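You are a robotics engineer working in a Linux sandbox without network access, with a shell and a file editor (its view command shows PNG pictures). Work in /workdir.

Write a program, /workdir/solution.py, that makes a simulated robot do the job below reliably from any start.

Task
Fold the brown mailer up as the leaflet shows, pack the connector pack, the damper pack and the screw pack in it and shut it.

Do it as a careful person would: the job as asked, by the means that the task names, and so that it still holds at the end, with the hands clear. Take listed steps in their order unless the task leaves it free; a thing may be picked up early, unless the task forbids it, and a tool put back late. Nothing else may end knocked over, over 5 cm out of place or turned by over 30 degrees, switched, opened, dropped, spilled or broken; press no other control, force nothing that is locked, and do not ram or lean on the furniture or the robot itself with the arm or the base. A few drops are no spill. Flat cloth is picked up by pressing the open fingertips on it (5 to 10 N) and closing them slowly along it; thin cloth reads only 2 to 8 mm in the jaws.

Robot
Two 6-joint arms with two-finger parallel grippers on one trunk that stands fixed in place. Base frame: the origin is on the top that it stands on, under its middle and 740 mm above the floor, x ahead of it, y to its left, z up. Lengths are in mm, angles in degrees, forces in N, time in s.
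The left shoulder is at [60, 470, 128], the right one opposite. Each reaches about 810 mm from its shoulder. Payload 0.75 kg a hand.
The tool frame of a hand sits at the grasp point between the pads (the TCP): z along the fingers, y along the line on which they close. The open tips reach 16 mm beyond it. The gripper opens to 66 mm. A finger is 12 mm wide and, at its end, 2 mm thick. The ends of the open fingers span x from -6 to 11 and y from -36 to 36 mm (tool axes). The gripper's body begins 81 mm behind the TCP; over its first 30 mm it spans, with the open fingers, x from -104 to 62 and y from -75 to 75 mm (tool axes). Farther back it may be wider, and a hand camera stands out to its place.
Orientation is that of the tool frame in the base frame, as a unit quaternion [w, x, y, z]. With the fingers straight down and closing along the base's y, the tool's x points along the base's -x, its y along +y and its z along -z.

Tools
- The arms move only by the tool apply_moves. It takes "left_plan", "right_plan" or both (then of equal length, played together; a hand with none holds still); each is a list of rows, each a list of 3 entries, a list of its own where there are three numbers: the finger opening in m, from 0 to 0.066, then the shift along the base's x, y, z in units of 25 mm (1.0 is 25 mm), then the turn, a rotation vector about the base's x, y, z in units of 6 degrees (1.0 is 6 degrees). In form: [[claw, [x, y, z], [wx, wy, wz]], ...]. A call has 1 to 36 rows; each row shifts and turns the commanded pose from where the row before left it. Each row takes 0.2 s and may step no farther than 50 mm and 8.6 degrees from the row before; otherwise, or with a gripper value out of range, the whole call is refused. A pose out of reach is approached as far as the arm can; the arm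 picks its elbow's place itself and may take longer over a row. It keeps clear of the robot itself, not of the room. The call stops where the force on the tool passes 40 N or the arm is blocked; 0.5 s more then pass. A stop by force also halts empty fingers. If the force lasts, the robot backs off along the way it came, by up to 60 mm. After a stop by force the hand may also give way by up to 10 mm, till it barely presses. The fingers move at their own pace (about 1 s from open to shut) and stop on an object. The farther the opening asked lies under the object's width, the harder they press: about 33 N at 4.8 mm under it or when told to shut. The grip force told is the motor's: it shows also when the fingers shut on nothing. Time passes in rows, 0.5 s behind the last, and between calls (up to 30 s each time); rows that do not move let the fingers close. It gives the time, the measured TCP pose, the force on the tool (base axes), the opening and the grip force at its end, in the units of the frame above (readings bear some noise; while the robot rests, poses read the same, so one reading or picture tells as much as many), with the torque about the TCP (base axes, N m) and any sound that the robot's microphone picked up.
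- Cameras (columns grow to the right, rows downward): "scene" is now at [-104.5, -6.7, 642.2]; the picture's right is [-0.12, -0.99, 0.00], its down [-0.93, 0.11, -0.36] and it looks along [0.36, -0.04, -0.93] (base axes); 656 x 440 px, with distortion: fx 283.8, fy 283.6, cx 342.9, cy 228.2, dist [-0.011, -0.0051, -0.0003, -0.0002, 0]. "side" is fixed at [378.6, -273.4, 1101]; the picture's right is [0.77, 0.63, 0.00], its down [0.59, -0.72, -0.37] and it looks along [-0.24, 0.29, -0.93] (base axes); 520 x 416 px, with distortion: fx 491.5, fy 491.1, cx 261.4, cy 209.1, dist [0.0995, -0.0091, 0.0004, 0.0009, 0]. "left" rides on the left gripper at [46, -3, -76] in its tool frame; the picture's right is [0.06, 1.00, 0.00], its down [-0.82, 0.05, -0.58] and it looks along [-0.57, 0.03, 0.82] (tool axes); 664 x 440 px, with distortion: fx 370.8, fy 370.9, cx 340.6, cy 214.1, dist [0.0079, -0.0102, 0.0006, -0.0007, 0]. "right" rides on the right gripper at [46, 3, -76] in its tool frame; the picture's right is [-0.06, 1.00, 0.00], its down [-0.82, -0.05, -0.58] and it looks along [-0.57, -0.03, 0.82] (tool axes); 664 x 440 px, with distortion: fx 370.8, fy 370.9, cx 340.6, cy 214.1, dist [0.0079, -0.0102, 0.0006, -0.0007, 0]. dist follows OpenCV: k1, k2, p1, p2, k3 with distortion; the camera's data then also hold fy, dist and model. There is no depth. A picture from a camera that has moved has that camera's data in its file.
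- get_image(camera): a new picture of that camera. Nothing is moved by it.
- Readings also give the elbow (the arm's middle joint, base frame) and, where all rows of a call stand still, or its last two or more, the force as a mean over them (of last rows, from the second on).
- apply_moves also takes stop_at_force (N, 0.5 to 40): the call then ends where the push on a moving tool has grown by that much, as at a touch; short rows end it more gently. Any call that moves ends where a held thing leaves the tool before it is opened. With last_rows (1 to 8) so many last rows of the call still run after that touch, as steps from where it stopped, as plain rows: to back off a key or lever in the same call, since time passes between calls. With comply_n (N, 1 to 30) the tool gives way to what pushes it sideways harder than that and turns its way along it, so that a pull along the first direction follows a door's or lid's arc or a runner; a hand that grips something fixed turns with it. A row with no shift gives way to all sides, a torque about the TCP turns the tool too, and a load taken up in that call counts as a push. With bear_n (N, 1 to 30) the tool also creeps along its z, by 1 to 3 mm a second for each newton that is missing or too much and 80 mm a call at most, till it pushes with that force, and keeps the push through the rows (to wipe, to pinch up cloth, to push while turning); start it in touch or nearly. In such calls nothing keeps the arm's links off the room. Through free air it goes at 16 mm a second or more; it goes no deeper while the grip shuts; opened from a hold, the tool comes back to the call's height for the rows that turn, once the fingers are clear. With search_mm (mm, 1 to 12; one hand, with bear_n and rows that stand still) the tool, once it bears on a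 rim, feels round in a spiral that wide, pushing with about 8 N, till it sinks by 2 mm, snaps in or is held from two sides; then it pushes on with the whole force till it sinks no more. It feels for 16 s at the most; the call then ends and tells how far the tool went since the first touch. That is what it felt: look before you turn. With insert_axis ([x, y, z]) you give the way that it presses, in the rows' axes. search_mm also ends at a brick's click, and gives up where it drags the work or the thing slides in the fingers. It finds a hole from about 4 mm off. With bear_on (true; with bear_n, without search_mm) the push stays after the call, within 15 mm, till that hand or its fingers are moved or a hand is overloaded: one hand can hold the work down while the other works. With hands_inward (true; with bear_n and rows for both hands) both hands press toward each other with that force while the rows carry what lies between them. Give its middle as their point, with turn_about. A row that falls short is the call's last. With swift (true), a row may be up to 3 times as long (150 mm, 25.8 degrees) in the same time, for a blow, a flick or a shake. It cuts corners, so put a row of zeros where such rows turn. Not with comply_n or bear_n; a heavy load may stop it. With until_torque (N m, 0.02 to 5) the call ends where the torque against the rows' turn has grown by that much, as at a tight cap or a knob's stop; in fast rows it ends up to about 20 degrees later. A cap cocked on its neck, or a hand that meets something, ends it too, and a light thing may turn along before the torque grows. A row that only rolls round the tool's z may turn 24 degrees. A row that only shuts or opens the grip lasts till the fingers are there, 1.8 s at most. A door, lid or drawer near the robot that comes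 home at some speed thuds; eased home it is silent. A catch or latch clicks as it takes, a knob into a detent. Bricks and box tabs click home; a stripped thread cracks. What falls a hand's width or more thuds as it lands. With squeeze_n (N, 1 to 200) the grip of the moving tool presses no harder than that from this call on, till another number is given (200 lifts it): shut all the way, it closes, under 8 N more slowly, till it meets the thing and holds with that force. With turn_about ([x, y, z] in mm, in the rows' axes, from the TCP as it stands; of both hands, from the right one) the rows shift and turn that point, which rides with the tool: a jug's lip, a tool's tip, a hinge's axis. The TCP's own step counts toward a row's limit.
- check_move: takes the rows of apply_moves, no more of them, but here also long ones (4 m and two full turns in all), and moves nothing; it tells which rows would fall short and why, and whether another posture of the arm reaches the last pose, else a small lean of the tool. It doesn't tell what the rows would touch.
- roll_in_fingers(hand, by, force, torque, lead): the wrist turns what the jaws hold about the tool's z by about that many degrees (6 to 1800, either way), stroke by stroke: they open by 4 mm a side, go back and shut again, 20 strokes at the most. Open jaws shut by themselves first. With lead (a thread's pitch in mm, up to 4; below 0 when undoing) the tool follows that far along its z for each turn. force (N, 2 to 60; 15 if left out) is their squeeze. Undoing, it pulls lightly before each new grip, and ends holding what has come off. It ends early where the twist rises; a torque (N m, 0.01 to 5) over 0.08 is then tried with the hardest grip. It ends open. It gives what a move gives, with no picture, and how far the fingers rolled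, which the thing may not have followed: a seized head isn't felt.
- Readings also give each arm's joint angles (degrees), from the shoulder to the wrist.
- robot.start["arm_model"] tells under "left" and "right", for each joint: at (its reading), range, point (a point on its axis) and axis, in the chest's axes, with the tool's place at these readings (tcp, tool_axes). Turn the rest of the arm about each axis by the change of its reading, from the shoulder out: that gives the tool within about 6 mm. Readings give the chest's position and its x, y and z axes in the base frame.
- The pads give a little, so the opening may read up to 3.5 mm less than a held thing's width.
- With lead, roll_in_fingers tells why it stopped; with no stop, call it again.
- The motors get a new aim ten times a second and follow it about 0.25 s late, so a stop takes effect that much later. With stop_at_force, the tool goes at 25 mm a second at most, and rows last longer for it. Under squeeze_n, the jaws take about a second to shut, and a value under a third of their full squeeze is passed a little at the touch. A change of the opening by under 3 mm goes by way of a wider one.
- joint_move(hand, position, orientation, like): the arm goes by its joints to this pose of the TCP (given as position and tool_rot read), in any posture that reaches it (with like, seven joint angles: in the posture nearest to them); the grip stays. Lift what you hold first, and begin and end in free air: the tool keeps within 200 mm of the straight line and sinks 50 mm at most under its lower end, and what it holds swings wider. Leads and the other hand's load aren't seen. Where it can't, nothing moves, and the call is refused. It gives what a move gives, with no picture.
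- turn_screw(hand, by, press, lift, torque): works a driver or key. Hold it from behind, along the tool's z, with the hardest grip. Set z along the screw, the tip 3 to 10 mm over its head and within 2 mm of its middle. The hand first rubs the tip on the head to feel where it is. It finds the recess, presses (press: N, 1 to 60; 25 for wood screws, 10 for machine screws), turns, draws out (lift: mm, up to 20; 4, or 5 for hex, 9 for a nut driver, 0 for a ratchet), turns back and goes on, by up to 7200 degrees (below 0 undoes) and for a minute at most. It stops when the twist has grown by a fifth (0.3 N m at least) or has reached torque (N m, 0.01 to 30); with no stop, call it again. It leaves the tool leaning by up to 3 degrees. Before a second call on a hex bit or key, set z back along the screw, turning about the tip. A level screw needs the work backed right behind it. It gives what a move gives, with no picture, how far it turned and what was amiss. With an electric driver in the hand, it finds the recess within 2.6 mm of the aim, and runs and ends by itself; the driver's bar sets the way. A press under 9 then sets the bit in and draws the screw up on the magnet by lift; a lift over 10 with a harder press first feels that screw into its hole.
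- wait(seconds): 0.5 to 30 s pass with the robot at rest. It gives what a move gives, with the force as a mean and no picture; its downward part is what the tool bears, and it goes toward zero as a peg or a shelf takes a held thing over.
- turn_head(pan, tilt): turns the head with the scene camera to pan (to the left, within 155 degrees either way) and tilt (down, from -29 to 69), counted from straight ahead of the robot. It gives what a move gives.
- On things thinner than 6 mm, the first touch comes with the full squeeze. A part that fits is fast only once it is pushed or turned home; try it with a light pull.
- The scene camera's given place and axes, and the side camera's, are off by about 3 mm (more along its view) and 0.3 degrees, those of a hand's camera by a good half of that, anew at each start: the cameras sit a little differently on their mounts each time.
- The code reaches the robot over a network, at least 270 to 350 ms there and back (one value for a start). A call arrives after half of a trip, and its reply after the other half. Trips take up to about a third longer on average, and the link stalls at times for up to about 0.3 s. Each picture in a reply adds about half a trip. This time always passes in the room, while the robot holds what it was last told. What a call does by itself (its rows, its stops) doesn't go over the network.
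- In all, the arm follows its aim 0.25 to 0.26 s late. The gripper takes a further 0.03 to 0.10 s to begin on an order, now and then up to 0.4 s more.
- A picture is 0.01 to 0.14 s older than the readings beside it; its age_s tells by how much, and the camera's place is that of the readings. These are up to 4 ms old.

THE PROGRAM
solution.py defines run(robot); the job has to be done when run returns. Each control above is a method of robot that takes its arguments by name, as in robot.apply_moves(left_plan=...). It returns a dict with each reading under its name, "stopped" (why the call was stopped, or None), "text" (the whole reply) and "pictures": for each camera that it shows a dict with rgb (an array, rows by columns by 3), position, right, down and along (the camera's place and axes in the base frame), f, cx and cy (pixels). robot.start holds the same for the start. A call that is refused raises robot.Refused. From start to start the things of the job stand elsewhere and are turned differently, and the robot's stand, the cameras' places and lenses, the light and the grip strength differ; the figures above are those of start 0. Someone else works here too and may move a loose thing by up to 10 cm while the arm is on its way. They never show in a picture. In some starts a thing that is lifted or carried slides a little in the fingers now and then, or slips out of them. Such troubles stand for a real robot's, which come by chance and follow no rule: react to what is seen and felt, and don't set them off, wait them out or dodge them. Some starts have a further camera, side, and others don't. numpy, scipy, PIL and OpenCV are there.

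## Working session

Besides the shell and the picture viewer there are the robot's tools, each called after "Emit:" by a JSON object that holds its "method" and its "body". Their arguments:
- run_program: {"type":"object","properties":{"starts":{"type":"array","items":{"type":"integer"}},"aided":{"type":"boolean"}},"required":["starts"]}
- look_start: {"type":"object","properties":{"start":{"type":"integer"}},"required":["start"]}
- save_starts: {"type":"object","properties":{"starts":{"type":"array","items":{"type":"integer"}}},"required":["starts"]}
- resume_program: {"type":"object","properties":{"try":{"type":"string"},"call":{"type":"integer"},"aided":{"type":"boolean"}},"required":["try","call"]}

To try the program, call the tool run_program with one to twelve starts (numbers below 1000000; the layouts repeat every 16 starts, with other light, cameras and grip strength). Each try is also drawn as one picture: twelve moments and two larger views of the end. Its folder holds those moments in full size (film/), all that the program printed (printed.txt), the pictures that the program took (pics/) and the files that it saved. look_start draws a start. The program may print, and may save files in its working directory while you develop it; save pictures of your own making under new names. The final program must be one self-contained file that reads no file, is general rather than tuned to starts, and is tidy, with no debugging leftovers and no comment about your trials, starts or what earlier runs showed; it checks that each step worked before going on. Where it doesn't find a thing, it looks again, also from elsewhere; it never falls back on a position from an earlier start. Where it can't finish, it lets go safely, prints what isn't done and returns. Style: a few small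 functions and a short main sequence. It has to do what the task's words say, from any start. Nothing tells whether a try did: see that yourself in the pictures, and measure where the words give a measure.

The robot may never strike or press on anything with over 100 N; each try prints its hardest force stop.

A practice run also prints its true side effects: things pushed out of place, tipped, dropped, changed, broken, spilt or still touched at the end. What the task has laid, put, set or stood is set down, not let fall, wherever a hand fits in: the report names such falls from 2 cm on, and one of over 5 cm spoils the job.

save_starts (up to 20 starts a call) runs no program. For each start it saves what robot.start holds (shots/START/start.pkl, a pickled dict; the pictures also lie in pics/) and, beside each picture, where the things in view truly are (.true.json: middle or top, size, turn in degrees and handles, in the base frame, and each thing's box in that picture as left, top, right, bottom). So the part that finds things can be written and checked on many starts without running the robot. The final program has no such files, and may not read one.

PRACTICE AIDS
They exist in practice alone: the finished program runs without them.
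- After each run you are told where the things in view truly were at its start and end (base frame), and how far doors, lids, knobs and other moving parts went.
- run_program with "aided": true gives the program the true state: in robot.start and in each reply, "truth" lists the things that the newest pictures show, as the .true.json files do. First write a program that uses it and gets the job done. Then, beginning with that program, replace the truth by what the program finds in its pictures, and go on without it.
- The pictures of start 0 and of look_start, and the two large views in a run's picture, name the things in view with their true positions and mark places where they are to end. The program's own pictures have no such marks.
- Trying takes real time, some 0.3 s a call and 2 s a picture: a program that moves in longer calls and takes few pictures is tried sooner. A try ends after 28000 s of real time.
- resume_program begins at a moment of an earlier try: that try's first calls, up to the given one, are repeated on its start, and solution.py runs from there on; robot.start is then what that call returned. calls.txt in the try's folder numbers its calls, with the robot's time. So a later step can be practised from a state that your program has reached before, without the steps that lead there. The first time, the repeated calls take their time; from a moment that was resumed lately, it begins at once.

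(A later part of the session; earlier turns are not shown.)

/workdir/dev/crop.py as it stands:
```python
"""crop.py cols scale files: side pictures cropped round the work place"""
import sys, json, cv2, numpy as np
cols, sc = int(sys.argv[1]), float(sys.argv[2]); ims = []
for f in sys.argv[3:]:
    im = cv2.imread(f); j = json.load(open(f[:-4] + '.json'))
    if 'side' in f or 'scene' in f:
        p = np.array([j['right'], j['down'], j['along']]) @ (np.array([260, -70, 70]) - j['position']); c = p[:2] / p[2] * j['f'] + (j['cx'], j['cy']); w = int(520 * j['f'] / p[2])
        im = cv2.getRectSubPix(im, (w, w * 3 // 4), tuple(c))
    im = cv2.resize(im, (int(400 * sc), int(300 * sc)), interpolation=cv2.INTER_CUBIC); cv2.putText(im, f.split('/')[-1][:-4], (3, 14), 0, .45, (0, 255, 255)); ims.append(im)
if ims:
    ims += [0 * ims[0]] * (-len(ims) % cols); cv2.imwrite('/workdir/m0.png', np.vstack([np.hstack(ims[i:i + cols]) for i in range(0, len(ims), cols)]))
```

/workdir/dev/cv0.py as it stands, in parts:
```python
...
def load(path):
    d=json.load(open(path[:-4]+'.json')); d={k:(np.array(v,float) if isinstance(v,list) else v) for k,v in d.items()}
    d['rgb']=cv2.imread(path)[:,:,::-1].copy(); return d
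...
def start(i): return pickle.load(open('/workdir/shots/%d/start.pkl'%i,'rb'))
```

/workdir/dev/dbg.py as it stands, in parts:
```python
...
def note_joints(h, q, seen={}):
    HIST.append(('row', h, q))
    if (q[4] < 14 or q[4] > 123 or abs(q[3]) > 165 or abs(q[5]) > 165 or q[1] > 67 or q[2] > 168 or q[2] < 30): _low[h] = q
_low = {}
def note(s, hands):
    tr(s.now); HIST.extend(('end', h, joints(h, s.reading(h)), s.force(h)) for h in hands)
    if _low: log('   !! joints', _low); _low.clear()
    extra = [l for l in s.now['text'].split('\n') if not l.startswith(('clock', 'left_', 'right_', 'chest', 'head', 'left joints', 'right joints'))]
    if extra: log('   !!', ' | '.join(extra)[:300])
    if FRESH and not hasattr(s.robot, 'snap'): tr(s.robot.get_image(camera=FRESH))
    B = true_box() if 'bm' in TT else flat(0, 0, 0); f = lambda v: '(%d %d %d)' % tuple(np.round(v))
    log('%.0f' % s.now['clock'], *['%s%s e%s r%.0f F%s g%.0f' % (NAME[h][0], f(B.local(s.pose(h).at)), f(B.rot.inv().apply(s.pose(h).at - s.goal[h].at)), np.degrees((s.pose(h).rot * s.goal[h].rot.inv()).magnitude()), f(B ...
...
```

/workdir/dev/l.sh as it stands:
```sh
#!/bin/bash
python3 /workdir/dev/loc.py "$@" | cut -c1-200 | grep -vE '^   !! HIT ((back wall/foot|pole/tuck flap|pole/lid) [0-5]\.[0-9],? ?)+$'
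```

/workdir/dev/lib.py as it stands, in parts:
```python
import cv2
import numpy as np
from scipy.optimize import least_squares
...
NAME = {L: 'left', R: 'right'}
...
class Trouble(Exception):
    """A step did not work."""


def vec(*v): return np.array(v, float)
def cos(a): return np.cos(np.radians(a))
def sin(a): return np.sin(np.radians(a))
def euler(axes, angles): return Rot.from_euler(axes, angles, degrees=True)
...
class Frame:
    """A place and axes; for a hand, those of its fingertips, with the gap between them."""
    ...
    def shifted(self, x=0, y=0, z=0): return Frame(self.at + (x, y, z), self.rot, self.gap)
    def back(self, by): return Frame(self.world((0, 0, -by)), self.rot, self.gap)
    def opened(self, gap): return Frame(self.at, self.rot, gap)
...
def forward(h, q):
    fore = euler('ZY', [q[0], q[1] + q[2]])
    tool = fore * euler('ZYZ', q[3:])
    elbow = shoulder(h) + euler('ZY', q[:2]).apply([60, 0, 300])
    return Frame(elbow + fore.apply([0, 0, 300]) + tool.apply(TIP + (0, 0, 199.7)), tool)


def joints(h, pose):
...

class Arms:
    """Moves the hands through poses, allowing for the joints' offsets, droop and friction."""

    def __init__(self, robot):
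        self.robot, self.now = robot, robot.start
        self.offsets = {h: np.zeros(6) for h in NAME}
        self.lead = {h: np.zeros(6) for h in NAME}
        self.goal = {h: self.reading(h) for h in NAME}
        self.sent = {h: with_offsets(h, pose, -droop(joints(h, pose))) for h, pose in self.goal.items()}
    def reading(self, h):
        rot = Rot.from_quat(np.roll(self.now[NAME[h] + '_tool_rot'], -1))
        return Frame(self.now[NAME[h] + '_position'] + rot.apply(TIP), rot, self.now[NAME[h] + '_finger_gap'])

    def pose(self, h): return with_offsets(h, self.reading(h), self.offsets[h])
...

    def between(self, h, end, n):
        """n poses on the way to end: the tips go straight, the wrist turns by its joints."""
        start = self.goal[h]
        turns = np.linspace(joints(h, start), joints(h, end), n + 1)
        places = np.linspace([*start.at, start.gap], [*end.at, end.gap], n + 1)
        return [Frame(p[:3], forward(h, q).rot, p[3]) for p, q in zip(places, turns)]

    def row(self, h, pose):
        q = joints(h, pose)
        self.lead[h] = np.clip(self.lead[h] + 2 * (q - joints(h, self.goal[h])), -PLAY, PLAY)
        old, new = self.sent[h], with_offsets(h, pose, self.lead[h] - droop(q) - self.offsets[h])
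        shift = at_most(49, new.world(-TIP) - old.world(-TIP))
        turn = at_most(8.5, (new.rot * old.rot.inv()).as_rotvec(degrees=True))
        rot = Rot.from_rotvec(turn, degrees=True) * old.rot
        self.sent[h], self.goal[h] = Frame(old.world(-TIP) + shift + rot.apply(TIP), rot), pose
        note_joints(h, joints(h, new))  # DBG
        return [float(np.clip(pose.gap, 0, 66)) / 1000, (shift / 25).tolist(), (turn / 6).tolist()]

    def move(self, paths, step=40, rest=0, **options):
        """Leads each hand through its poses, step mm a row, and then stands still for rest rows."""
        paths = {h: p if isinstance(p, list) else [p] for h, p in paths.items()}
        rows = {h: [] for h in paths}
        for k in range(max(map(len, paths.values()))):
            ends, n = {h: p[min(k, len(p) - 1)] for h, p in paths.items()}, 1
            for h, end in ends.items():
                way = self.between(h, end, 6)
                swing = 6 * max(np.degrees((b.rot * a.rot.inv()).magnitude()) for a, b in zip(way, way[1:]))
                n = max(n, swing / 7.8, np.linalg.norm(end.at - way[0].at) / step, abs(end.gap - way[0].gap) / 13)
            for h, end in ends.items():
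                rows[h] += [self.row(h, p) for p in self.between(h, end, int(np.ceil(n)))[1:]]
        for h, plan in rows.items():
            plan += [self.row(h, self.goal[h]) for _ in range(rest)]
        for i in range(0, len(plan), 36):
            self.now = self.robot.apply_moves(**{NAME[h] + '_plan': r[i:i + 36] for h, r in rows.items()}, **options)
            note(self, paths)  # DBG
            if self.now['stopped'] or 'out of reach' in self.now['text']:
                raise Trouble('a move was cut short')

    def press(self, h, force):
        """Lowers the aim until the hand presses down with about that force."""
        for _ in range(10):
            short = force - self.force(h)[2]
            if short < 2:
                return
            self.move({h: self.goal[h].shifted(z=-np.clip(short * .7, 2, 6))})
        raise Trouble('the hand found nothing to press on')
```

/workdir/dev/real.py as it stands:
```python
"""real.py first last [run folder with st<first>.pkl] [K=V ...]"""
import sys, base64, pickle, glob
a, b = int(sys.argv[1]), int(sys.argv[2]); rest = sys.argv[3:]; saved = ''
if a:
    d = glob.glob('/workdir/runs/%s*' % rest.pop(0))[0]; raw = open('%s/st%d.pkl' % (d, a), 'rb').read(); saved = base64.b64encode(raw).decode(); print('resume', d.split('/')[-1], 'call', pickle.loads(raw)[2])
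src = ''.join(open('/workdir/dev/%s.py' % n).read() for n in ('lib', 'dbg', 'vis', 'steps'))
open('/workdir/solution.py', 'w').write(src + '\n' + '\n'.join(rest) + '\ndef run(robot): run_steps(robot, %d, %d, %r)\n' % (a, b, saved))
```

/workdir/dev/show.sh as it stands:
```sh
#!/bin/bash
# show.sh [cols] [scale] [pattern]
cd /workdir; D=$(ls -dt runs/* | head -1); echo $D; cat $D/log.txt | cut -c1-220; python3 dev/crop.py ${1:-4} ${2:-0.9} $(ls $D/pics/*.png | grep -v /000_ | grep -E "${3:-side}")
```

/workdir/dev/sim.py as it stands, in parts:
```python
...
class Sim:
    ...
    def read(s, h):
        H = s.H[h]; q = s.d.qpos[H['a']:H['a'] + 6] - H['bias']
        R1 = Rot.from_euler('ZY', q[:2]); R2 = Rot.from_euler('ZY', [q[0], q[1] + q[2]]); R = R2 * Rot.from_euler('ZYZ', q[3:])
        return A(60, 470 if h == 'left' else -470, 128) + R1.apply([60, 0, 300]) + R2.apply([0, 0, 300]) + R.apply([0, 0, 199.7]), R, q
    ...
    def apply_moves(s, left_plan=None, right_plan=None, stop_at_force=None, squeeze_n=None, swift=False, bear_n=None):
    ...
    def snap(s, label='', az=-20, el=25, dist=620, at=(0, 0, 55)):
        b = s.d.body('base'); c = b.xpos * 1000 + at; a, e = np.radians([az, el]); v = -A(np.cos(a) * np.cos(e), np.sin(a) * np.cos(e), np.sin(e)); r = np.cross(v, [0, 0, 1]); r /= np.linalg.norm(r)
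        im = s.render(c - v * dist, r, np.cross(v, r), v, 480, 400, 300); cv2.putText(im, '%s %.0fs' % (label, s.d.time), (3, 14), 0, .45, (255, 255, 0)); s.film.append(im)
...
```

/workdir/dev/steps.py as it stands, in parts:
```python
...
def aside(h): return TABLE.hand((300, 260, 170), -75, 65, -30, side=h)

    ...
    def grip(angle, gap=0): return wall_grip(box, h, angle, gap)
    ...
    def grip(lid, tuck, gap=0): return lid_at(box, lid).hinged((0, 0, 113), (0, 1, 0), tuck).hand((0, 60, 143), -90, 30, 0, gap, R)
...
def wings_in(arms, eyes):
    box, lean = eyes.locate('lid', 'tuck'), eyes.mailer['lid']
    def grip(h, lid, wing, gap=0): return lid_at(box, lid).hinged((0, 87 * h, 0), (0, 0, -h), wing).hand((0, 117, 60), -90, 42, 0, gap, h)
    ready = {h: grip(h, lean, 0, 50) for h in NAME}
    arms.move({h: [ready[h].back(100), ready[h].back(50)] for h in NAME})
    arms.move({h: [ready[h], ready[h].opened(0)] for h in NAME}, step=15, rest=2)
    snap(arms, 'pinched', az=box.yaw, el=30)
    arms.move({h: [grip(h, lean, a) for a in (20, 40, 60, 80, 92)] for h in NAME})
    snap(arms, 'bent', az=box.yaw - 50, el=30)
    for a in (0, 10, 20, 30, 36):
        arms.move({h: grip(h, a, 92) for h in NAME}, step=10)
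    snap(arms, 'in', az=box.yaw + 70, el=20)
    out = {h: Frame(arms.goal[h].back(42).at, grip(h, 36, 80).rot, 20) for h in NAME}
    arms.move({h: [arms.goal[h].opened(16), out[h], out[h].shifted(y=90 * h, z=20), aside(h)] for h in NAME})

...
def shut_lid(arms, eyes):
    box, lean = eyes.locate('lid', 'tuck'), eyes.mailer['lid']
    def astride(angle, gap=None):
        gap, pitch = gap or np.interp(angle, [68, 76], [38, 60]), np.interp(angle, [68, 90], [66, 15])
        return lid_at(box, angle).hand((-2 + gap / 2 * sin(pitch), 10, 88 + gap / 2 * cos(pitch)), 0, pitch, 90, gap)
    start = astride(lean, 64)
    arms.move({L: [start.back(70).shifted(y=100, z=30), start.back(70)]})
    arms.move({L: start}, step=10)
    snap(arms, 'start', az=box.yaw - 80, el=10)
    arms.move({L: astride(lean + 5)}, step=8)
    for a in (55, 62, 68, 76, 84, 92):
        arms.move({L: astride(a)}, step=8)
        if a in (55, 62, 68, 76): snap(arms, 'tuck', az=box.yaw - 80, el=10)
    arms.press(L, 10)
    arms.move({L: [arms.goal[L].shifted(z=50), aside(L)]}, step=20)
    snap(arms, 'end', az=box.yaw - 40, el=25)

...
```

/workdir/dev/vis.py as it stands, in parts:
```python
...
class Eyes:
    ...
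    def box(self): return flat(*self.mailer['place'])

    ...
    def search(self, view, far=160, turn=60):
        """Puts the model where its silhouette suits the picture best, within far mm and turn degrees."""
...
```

```bash
cd /workdir/dev; ./show.sh 4 0.9 'left'
```

```text
runs/030_start6
== 14 pack call 158 Lbe=90 Lfe=90 Liw=89 Low=90 Lwt=90 Rbe=90 Rfe=90 Riw=98 Row=90 Rwt=82 bw=90 fw=87 lid=-13 tf=59 box=119,-4,2/0/0
  see 0 [117.4  -5.3   0.1] err [-1.6 -1.3  0.1] lid -11(-13) q 0.92
326 l(11 289 131) e(0 1 -1) r0 F(0 0 1) g66 | 
{'name': 'connector pack', 'centre': [130.0, 284.0, 28.0], 'size': [70.0, 52.0, 32.0], 'yaw': 84.0, 'tilt': 0, 'foot_top_z': [12.0, 44.0]}
328 l(11 289 77) e(0 1 0) r0 F(0 0 2) g66 | 
{'name': 'connector pack', 'centre': [157.0, 270.0, 28.0], 'size': [70.0, 52.0, 32.0], 'yaw': 83.0, 'tilt': 0, 'foot_top_z': [12.0, 44.0]}
330 l(38 275 61) e(0 1 -1) r0 F(0 2 0) g66 | 
{'name': 'connector pack', 'centre': [157.0, 270.0, 28.0], 'size': [70.0, 52.0, 32.0], 'yaw': 83.0, 'tilt': 0, 'foot_top_z': [12.0, 44.0]}
334 l(38 276 31) e(0 2 -1) r0 F(0 1 6) g50 | 
339 l(-9 -49 98) e(-4 0 -5) r1 F(1 -6 0) g50 | 
342 l(-8 -49 25) e(-2 -1 3) r0 F(0 0 1) g50 | 
  # cp 
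350 l(175 271 170) e(0 0 0) r0 F(2 -1 0) g0 | box=121,-8,2/-1/0
{'name': 'connector pack', 'centre': [116.0, -51.0, 19.0], 'size': [70.0, 52.0, 32.0], 'yaw': 179.0, 'tilt': 0, 'foot_top_z': [3.0, 35.0]}
  see 1 [119.8  -9.5  -1.3] err [-1.2 -1.5 -0.3] lid -12(-13) q 0.93
353 l(83 287 122) e(0 0 0) r0 F(0 0 0) g66 | 
{'name': 'damper pack', 'centre': [209.0, 277.0, 23.0], 'size': [90.0, 28.0, 22.0], 'yaw': 89.0, 'tilt': 0, 'foot_top_z': [12.0, 34.0]}
355 l(82 288 67) e(-1 1 0) r1 F(1 0 1) g66 | 
{'name': 'damper pack', 'centre': [209.0, 277.0, 23.0], 'size': [90.0, 28.0, 22.0], 'yaw': 89.0, 'tilt': 0, 'foot_top_z': [12.0, 34.0]}
357 l(82 288 52) e(-1 2 0) r1 F(0 0 2) g66 | 
{'name': 'damper pack', 'centre': [209.0, 277.0, 23.0], 'size': [90.0, 28.0, 22.0], 'yaw': 89.0, 'tilt': 0, 'foot_top_z': [12.0, 34.0]}
362 l(81 289 20) e(-2 2 -2) r1 F(1 1 2) g26 | 
366 l(-8 4 89) e(-3 0 -4) r1 F(1 -6 0) g26 | 
369 l(-7 4 22) e(-2 -2 9) r1 F(-1 4 10) g26 | box=121,-10,2/-1/0
  # dp 
377 l(173 272 170) e(-1 -1 0) r0 F(2 -1 0) g0 | 
{'name': 'damper pack', 'centre': [117.0, -4.0, 14.0], 'size': [90.0, 28.0, 22.0], 'yaw': 179.0, 'tilt': 0, 'foot_top_z': [3.0, 25.0]}
  see 2 [120.3 -11.9  -1.5] err [-0.7 -1.9 -0.5] lid -12(-13) q 0.93
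381 l(-74 302 120) e(0 2 0) r1 F(0 1 0) g66 | 
{'name': 'screw pack', 'centre': [52.0, 291.0, 22.0], 'size': [60.0, 40.0, 20.0], 'yaw': 79.0, 'tilt': 0, 'foot_top_z': [12.0, 32.0]}
382 l(-74 300 66) e(0 1 1) r0 F(0 -1 1) g66 | 
{'name': 'screw pack', 'centre': [52.0, 291.0, 22.0], 'size': [60.0, 40.0, 20.0], 'yaw': 79.0, 'tilt': 0, 'foot_top_z': [12.0, 32.0]}
384 l(-74 301 50) e(0 1 0) r0 F(0 0 2) g66 | 
{'name': 'screw pack', 'centre': [52.0, 291.0, 22.0], 'size': [60.0, 40.0, 20.0], 'yaw': 79.0, 'tilt': 0, 'foot_top_z': [12.0, 32.0]}
389 l(-74 301 19) e(0 1 -1) r1 F(-1 -3 10) g39 | 
394 l(-6 47 87) e(-2 -1 -4) r1 F(1 -5 -1) g39 | 
396 l(-6 47 18) e(-1 -1 7) r1 F(1 5 15) g39 | 
  # sp 
404 l(173 269 171) e(-1 -1 1) r0 F(2 -1 1) g0 | box=122,-7,2/-1/0
{'name': 'screw pack', 'centre': [119.0, 40.0, 13.0], 'size': [60.0, 40.0, 20.0], 'yaw': 179.0, 'tilt': 0, 'foot_top_z': [3.0, 23.0]}
== 15 wings_in call 194 Lbe=90 Lfe=90 Liw=89 Low=90 Lwt=90 Rbe=90 Rfe=90 Riw=98 Row=90 Rwt=82 bw=90 fw=87 lid=-13 tf=59 box=122,-7,2/-1/0
  see 3 [121.6  -8.6  -0.8] err [-0.4 -1.6  0.2] lid -12(-13) tf 51(59) q 0.95
   !! the left upper arm leant on something, up to 53 N | hardest press of base, trunk or arm so far: 45 N | stops so far: 1 | stopped in row 9 (left hand): the arm was blocked (upper arm on something outside); the comma
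407 l(14 221 178) e(94 69 23) r29 F(2 -2 1) g45 r(15 -215 179) e(94 -59 23) r28 F(0 -2 -2) g45 | 
TROUBLE a move was cut short
  #  
== end call 197 Lbe=90 Lfe=90 Liw=89 Low=90 Lwt=90 Rbe=90 Rfe=90 Riw=98 Row=90 Rwt=82 bw=90 fw=87 lid=-13 tf=59 box=122,-7,2/-1/0
```

View /workdir/runs/030_start6/film.png

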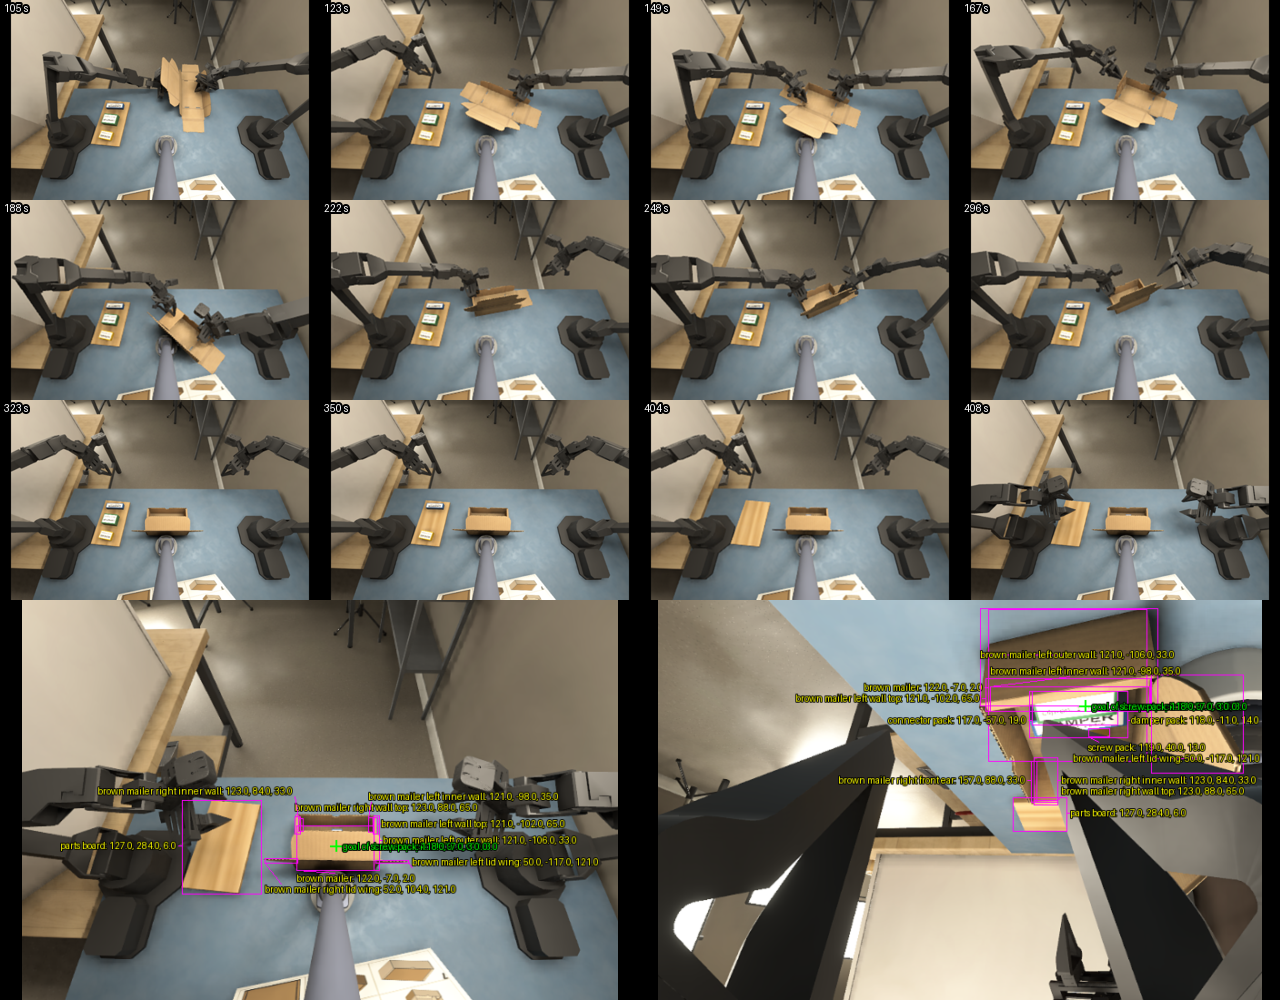

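```bash
cd /workdir/dev; grep '!!' /workdir/runs/030_start6/log.txt; python3 - <<'E'
import pickle, numpy as np
np.set_printoptions(precision=1, suppress=True, linewidth=200)
H=pickle.load(open('/workdir/runs/030_start6/hist.pkl','rb'))
print([ (x[1],x[2]) for x in H if x[0]=='end'][-2:])
E
```

```text
   !! the left upper arm leant on something, up to 53 N | hardest press of base, trunk or arm so far: 45 N | stops so far: 1 | stopped in row 9 (left hand): the arm was blocked (upper arm on something outside); the commanded pose is now the measured one
[(1, array([-83.7, -37.6, 135.5,  18.3,  53.1, -17.9])), (-1, array([ 85.7, -38.3, 134.8, -18.1,  56.9,  19.9]))]
```

```bash
cd /workdir/dev; sed -i 's/if (q\[4\] < 14 or/if (q[1] * abs(sin(q[0])) < -25 or q[4] < 14 or/' dbg.py; python3 - <<'E'
s=open('steps.py').read()
s=s.replace("arms.move({h: [ready[h].back(100), ready[h].back(50)] for h in NAME})","arms.move({h: [ready[h].shifted(90, 35 * h, 48), ready[h].shifted(-10, 5 * h, 48)] for h in NAME})").replace("(0, 117, 60), -90, 42","(0, 117, 58), -90, 46")
open('steps.py','w').write(s)
import pickle, numpy as np, glob, cv2, json
np.set_printoptions(precision=1, suppress=True, linewidth=200)
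for r in ('025','026','029','030'):
    H=pickle.load(open(glob.glob('/workdir/runs/%s*/hist.pkl'%r)[0],'rb'))
    for h in (1,-1):
        Q=np.array([x[2] for x in H if x[0]=='row' and x[1]==h]); k=np.argmin(Q[:,1]*abs(np.sin(np.radians(Q[:,0])))); print(r,h,k,len(Q),Q[k])
ims=[cv2.resize(cv2.imread(glob.glob('/workdir/shots/%d/pics/*scene.png'%i)[0]),(328,220),interpolation=cv2.INTER_AREA) for i in range(16)]
cv2.imwrite('/workdir/m1.png',np.vstack([np.hstack(ims[i:i+4]) for i in range(0,16,4)]))
E
./l.sh 15 15 | grep -E '!!|=='; python3 real.py 15 16 030; ls /workdir/shots
```

```text
025 1 70 82 [-29.8 -20.  121.5 -18.8  61.   23.2]
025 -1 30 168 [ 64.9 -30.9 145.9  25.5  34.1  47.5]
026 1 274 276 [-38.2 -16.2 119.  -16.2  60.8  14.5]
026 -1 133 198 [ 66.2 -32.3 158.9 -10.2  29.7  25.4]
029 1 283 298 [-68.6 -18.1 124.7   4.5  84.3  22.6]
029 -1 53 318 [ 67.2 -32.  158.8 -11.5  30.1  27.4]
030 1 249 254 [-100.   -41.3  139.1   29.3   48.8  -27. ]
030 -1 7 12 [103.5 -42.3 138.6 -30.6  54.   33.2]
== 15 wings_in Lbe=90 Lfe=90 Liw=90 Low=89 Lwt=90 Rbe=90 Rfe=90 Riw=90 Row=90 Rwt=90 bw=83 fw=83 lid=-21 tf=51 box=123,-2,1/0/0
   !! joints {1: array([-104. ,  -25.8,  135.5,   42.7,   37.2,  -32.2]), -1: array([104.3, -26.6, 136. , -42.5,  37.6,  32.1])}
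   !! force on right [ -4.9 -42.7  12.9]
== end Lbe=90 Lfe=90 Liw=90 Llw=2 Low=90 Lwt=90 Rbe=90 Rfe=90 Riw=90 Rlw=2 Row=90 Rwt=90 bw=84 fw=83 lid=-16 tf=51 box=131,-3,1/0/0
resume 030_start6 call 194
0
1
10
11
12
13
14
15
2
3
4
5
6
7
8
9
```

Emit:
{"method": "resume_program", "body": {"try": "030_start6", "call": 194, "aided": true}}

```text
start 6: the program ran to its end; ended at 445 s after 22 calls; force stops 0; side effects: spares box lid is still touched; spares box flap is still touched; picture: runs/031_start6/film.png
truly, at the start (base frame, mm): brown mailer middle [165.0, -93.0, 2.0], turned 75.0 degrees; connector pack middle [130.0, 284.0, 28.0], turned 84.0 degrees; brown mailer inside top [161.0, -92.0, 3.0], turned 75.0 degrees; damper pack middle [209.0, 277.0, 23.0], turned 89.0 degrees; screw pack middle [52.0, 291.0, 22.0], turned 79.0 degrees; parts board middle [127.0, 284.0, 6.0], turned 85.0 degrees; brown mailer left front ear middle [219.0, -234.0, 2.0], turned to -0.0 degrees (shut 90.0, open 0.0); brown mailer left inner wall middle [112.0, -285.0, 2.0], turned to 0.0 degrees (shut 90.0, open 0.0); brown mailer left wall top middle [121.0, -252.0, 2.0], turned to 0.0 degrees (shut 90.0, open 0.0); brown mailer left outer wall middle [130.0, -219.0, 2.0], turned to -0.0 degrees (shut 90.0, open 0.0); brown mailer right inner wall middle [218.0, 99.0, 2.0], turned to 0.0 degrees (shut 90.0, open 0.0); brown mailer front wall middle [252.0, -117.0, 2.0], turned to 0.0 degrees (shut 90.0, open 0.0); brown mailer right wall top middle [209.0, 66.0, 2.0], turned to 0.0 degrees (shut 90.0, open 0.0)
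truly, at the end (base frame, mm): brown mailer middle [206.0, -11.0, 2.0], turned 88.0 degrees; connector pack middle [196.0, -63.0, 19.0], turned 177.0 degrees; brown mailer inside top [202.0, -11.0, 3.0], turned 88.0 degrees; damper pack middle [198.0, -14.0, 14.0], turned 173.0 degrees; screw pack middle [202.0, 36.0, 13.0], turned 177.0 degrees; brown mailer lid middle [173.0, -9.0, 117.0], turned to 24.0 degrees (shut 90.0, open 0.0); brown mailer tuck flap middle [208.0, -11.0, 142.0], turned to 132.7 degrees (shut 90.0, open 0.0); brown mailer back wall middle [148.0, -8.0, 33.0], turned to 91.2 degrees (shut 90.0, open 0.0); brown mailer right lid wing middle [193.0, 93.0, 110.0], turned to 46.6 degrees (shut 90.0, open 0.0); brown mailer left lid wing middle [184.0, -113.0, 110.0], turned to 47.4 degrees (shut 90.0, open 0.0); brown mailer right wall top middle [210.0, 84.0, 64.0], turned to 95.2 degrees (shut 90.0, open 0.0); brown mailer left wall top middle [202.0, -106.0, 64.0], turned to 95.3 degrees (shut 90.0, open 0.0); brown mailer front wall middle [266.0, -14.0, 33.0], turned to 87.1 degrees (shut 90.0, open 0.0); brown mailer right inner wall middle [210.0, 80.0, 33.0], turned to 84.3 degrees (shut 90.0, open 0.0); brown mailer left inner wall middle [202.0, -102.0, 33.0], turned to 84.0 degrees (shut 90.0, open 0.0); brown mailer right outer wall middle [210.0, 88.0, 33.0], turned to 89.6 degrees (shut 90.0, open 0.0)
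truly, parts that move: brown mailer left front ear turns from 90 (shut) to 0 (open) degrees: -0 at the start, -0 to 89.5 on the way, 89.5 at the end; brown mailer left inner wall turns from 90 (shut) to 0 (open) degrees: 0 at the start, 0 to 97.8 on the way, 84 at the end; brown mailer left wall top turns from 90 (shut) to 0 (open) degrees: 0 at the start, 0 to 95.4 on the way, 95.3 at the end; brown mailer left outer wall turns from 90 (shut) to 0 (open) degrees: -0 at the start, -0 to 89.6 on the way, 89.6 at the end; brown mailer right inner wall turns from 90 (shut) to 0 (open) degrees: 0 at the start, 0 to 88.9 on the way, 84.3 at the end; brown mailer front wall turns from 90 (shut) to 0 (open) degrees: 0 at the start, 0 to 87.2 on the way, 87.1 at the end; brown mailer right wall top turns from 90 (shut) to 0 (open) degrees: 0 at the start, 0 to 95.3 on the way, 95.2 at the end; brown mailer right front ear turns from 90 (shut) to 0 (open) degrees: 89.5 at the start, 89.5 to 89.5 on the way, 89.5 at the end
```

```bash
cd /workdir/dev; sed -i 's/np.array(\[260, -70, 70\])/np.array(eval(__import__("os").environ.get("AT", "[200,-50,70]")))/' crop.py; AT=[130,0,100] ./show.sh 3 1.1
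```

```text
runs/031_start6
== 15 wings_in call 194 Lbe=90 Lfe=90 Liw=89 Low=90 Lwt=90 Rbe=90 Rfe=90 Riw=98 Row=90 Rwt=82 bw=90 fw=87 lid=-13 tf=59 box=122,-7,2/-1/0
  see 0 [120.2  -8.5  -0.5] err [-0.8 -1.5  0.5] lid -11(-13) tf 49(59) q 0.94
   !! joints {1: array([-94.6, -26.3, 133.8,  21.6,  31.5, -11.4]), -1: array([106.1, -26.3, 134.6, -37. ,  35.4,  36.8])}
408 l(-84 119 170) e(-1 0 1) r1 F(1 1 0) g50 r(-79 -124 168) e(1 1 -1) r0 F(0 -2 -1) g50 | box=121,-7,2/-1/0
412 l(-70 116 120) e(1 0 -1) r0 F(0 3 5) g2 r(-71 -118 118) e(2 0 -3) r0 F(1 -4 3) g2 | box=121,-7,2/0/0
  # pinched 
417 l(-38 85 128) e(0 0 1) r1 F(-1 3 -1) g2 r(-37 -87 127) e(2 0 0) r1 F(-2 -3 -1) g2 | Llw=91 Rlw=91 box=117,-7,3/0/1
  # bent box=117,-8,3/0/1
419 l(-27 85 124) e(0 1 2) r0 F(-1 4 0) g2 r(-24 -87 123) e(2 1 1) r0 F(-1 -4 0) g2 | lid=-1 box=118,-7,3/-1/2
420 l(-17 85 118) e(0 0 2) r1 F(-2 4 1) g2 r(-16 -86 117) e(3 0 0) r1 F(-1 -2 0) g2 | lid=9 box=118,-8,3/0/2
421 l(-9 86 110) e(0 0 2) r0 F(-2 2 1) g2 r(-8 -86 109) e(2 0 0) r1 F(-2 -3 1) g2 | lid=19
422 l(-2 85 101) e(-1 0 2) r1 F(-2 3 2) g2 r(-1 -86 100) e(2 0 0) r1 F(-2 -2 1) g2 | lid=28
423 l(1 85 96) e(-1 0 2) r1 F(-1 4 3) g2 r(2 -86 94) e(2 0 0) r1 F(-2 -4 0) g2 | lid=34
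  # in 
430 l(134 271 170) e(0 0 0) r0 F(3 -1 0) g0 r(144 -248 169) e(1 0 -1) r0 F(2 1 1) g0 | Llw=51 Rlw=52 box=161,-9,2/-1/0
== 16 shut_lid call 207 Lbe=90 Lfe=90 Liw=89 Llw=51 Low=90 Lwt=90 Rbe=90 Rfe=90 Riw=98 Rlw=52 Row=90 Rwt=82 bw=90 fw=87 lid=34 tf=59 box=161,-9,2/-1/0
  see 1 [164.1 -10.9  -0.6] err [ 3.1 -1.9  0.4] lid 13(34) tf 47(59) q 0.96
434 l(-23 11 227) e(-2 3 2) r0 F(0 5 -3) g64 | lid=13
437 l(-8 7 155) e(-1 -1 -2) r0 F(0 -4 3) g64 | lid=16 tf=91
  # start 
438 l(-14 8 152) e(0 -1 1) r0 F(0 -2 4) g38 | Riw=96 Rwt=84 tf=111 box=162,-9,2/-1/0
442 l(-17 4 116) e(-8 -4 9) r1 F(-2 2 5) g37 | Liw=84 Llw=48 Lwt=95 Riw=84 Rlw=50 Rwt=95 lid=24 tf=143 box=201,-9,2/-2/0
  # tuck tf=133 box=201,-10,2/-2/0
   !! stopped in row 2 (left hand): the held thing left the tool; the commanded pose is now the measured one
444 l(-24 4 108) e(-14 -5 12) r2 F(0 1 3) g42 | Rlw=48 box=206,-11,2/-2/0
TROUBLE a move was cut short
  #  
== end call 216 Lbe=90 Lfe=90 Liw=84 Llw=47 Low=90 Lwt=95 Rbe=90 Rfe=90 Riw=84 Rlw=48 Row=90 Rwt=95 bw=91 fw=87 lid=24 tf=133 box=206,-11,2/-2/0
```

View /workdir/m0.png

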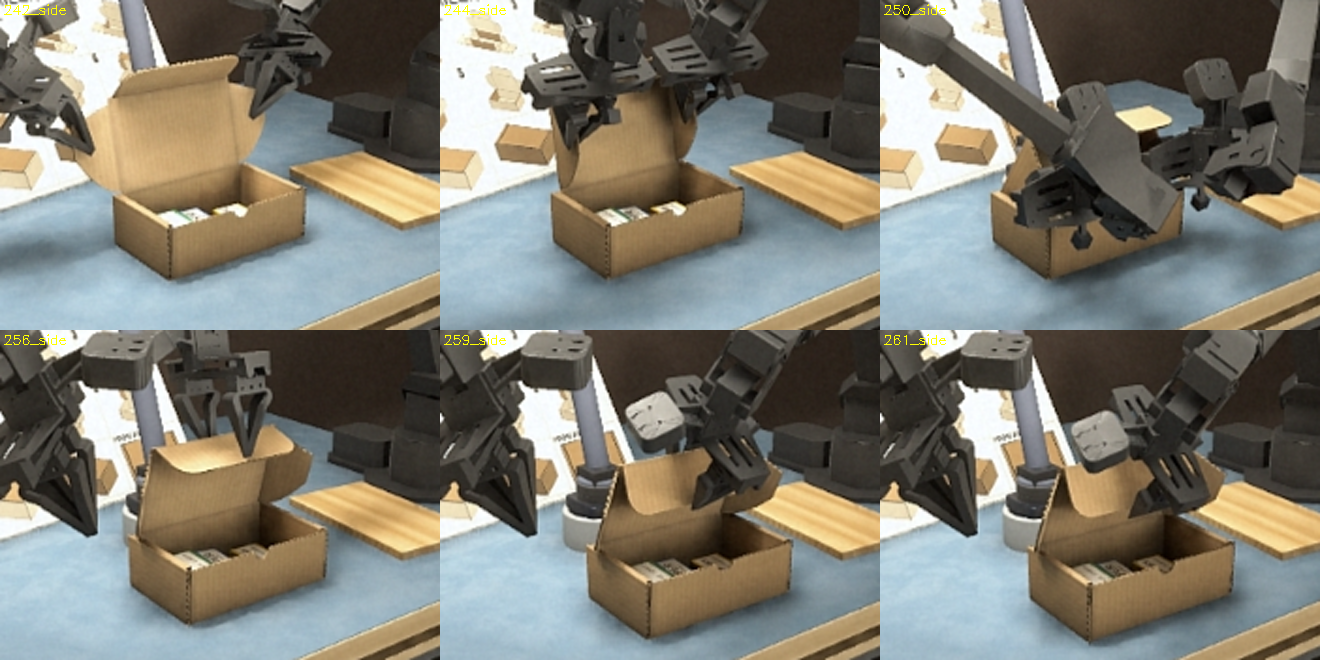

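```bash
cd /workdir/dev; python3 - <<'E'
s=open('lib.py').read()
a=s.index("    def move(self"); b=s.index("    def press(self")
s=s[:a]+'''    def move(self, paths, step=40, rest=0, loose=False, **options):
        """Leads each hand through its poses, step mm a row, then stands still for rest rows.

        With loose, the fingers only guide the work, and the move goes on where it slides out of them."""
        paths = {h: [self.goal[h], *(p if isinstance(p, list) else [p])] for h, p in paths.items()}
        poses = []
        for k in range(max(map(len, paths.values())) - 1):
            legs = {h: (p[min(k, len(p) - 1)], p[min(k + 1, len(p) - 1)]) for h, p in paths.items()}
            n = max(rows_needed(h, *leg, step) for h, leg in legs.items())
            poses += zip(*[between(h, *leg, n)[1:] for h, leg in legs.items()])
        poses += poses[-1:] * rest
        while poses:
            plans = {NAME[h] + '_plan': [self.row(h, p[i]) for p in poses[:36]] for i, h in enumerate(paths)}
            self.now = self.robot.apply_moves(**plans, **options)
            note(self, paths)  # DBG
            if self.now['stopped']:
                for h in paths:
                    self.sent[h], self.goal[h] = self.reading(h), self.pose(h).opened(self.goal[h].gap)
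                slid = re.search(r'row (\\d+).*left the tool', self.now['text'])
                if not (loose and slid):
                    raise Stopped(self.now['stopped'])
                poses = poses[int(slid[1]) - 1:]
            elif 'out of reach' in self.now['text']:
                raise Trouble('a pose was out of reach')
            else:
                poses = poses[36:]

'''+s[b:]
a=s.index("    def between(self"); b=s.index("    def row(self")
s=s[:a]+s[b:]
s=s.replace('''class Arms:''','''def between(h, start, end, n):
    """n steps from start to end: the tips go straight, the wrist turns by its joints."""
    turns = np.linspace(joints(h, start), joints(h, end), n + 1)
    places = np.linspace([*start.at, start.gap], [*end.at, end.gap], n + 1)
    return [Frame(p[:3], forward(h, q).rot, p[3]) for p, q in zip(places, turns)]


def rows_needed(h, start, end, step):
    way = between(h, start, end, 6)
    swing = 6 * max(np.degrees((b.rot * a.rot.inv()).magnitude()) for a, b in zip(way, way[1:]))
    return int(max(swing / 7.8, np.linalg.norm(end.at - start.at) / step, abs(end.gap - start.gap) / 13)) + 1


class Arms:''')
s=s.replace('''    """A step did not work."""
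''','''    """A step did not work."""


class Stopped(Trouble):
    """The robot ended a move early."""
''').replace("import cv2\n","import re\n\nimport cv2\n")
open('lib.py','w').write(s)
s=open('steps.py').read()
a=s.index("    arms.move({h: [grip(h, lean, a) for a in (20"); b=s.index("PACKS = ")
s=s[:a]+'''    arms.move({h: [grip(h, a, 0) for a in (10, 30, 50, 65, 78)] for h in NAME})
    snap(arms, 'creased', az=box.yaw - 50, el=30)
    arms.move({h: [grip(h, a, 0) for a in (60, 40, 20, 4)] + [grip(h, 4, a) for a in (20, 40, 60, 80, 92)] for h in NAME})
    snap(arms, 'bent', az=box.yaw - 50, el=30)
    arms.move({h: [grip(h, a, 92) for a in (20, 30, 38)] for h in NAME}, step=10)
    arms.move({h: arms.goal[h].opened(18) for h in NAME}, rest=2)
    snap(arms, 'in', az=box.yaw + 70, el=20)
    out = {h: Frame(arms.goal[h].back(42).at, grip(h, 38, 85).rot, 18) for h in NAME}
    arms.move({h: [out[h], out[h].shifted(y=90 * h, z=20), aside(h)] for h in NAME})
    snap(arms, 'free', az=box.yaw + 70, el=20)

'''+s[b:]
s=s.replace("arms.move({L: astride(a)}, step=8)","arms.move({L: astride(a)}, step=8, loose=True)").replace("arms.move({L: astride(lean + 5)}, step=8)","arms.move({L: astride(lean + 5)}, step=8, loose=True)")
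open('steps.py','w').write(s)
E
./l.sh 15 15;  python3 real.py 15 16 030
```

```text
== 15 wings_in Lbe=90 Lfe=90 Liw=90 Low=89 Lwt=90 Rbe=90 Rfe=90 Riw=90 Row=90 Rwt=90 bw=83 fw=83 lid=-21 tf=51 box=123,-2,1/0/0
   !! joints {1: array([-104. ,  -25.8,  135.5,   42.7,   37.2,  -32.2]), -1: array([104.3, -26.6, 136. , -42.5,  37.6,  32.1])}
316 l(-90 122 166) e(0 0 0) r0 F(3 3 0) g50 r(-90 -122 166) e(0 0 0) r0 F(5 -3 0) g50 | 
319 l(-87 121 117) e(1 1 -1) r1 F(-1 2 3) g0 r(-90 -115 117) e(2 -1 -1) r1 F(1 -1 3) g0 | lid=-16 box=133,-3,1/1/0
323 l(-8 121 83) e(-5 1 7) r2 F(-1 20 3) g2 r(-8 -115 83) e(-6 -1 7) r2 F(0 -20 2) g1 | Llw=-2 Rlw=-2 bw=85 lid=79 box=123,-5,4/0/3
   !! force on right [-16.1 -47.6  13.6]
327 l(-71 130 116) e(-27 34 -4) r83 F(-6 32 2) g0 r(-73 -118 114) e(-36 -41 -6) r85 F(1 -26 1) g2 | Llw=8 Rlw=9 bw=83 lid=29 box=138,-13,21/-2/18
TROUBLE force on right [-16.1 -47.6  13.6]
== end Lbe=90 Lfe=90 Liw=90 Llw=8 Low=90 Lwt=90 Rbe=90 Rfe=90 Riw=90 Rlw=9 Row=89 Rwt=90 bw=83 fw=83 lid=29 tf=51 box=138,-13,21/-2/18
resume 030_start6 call 194
```

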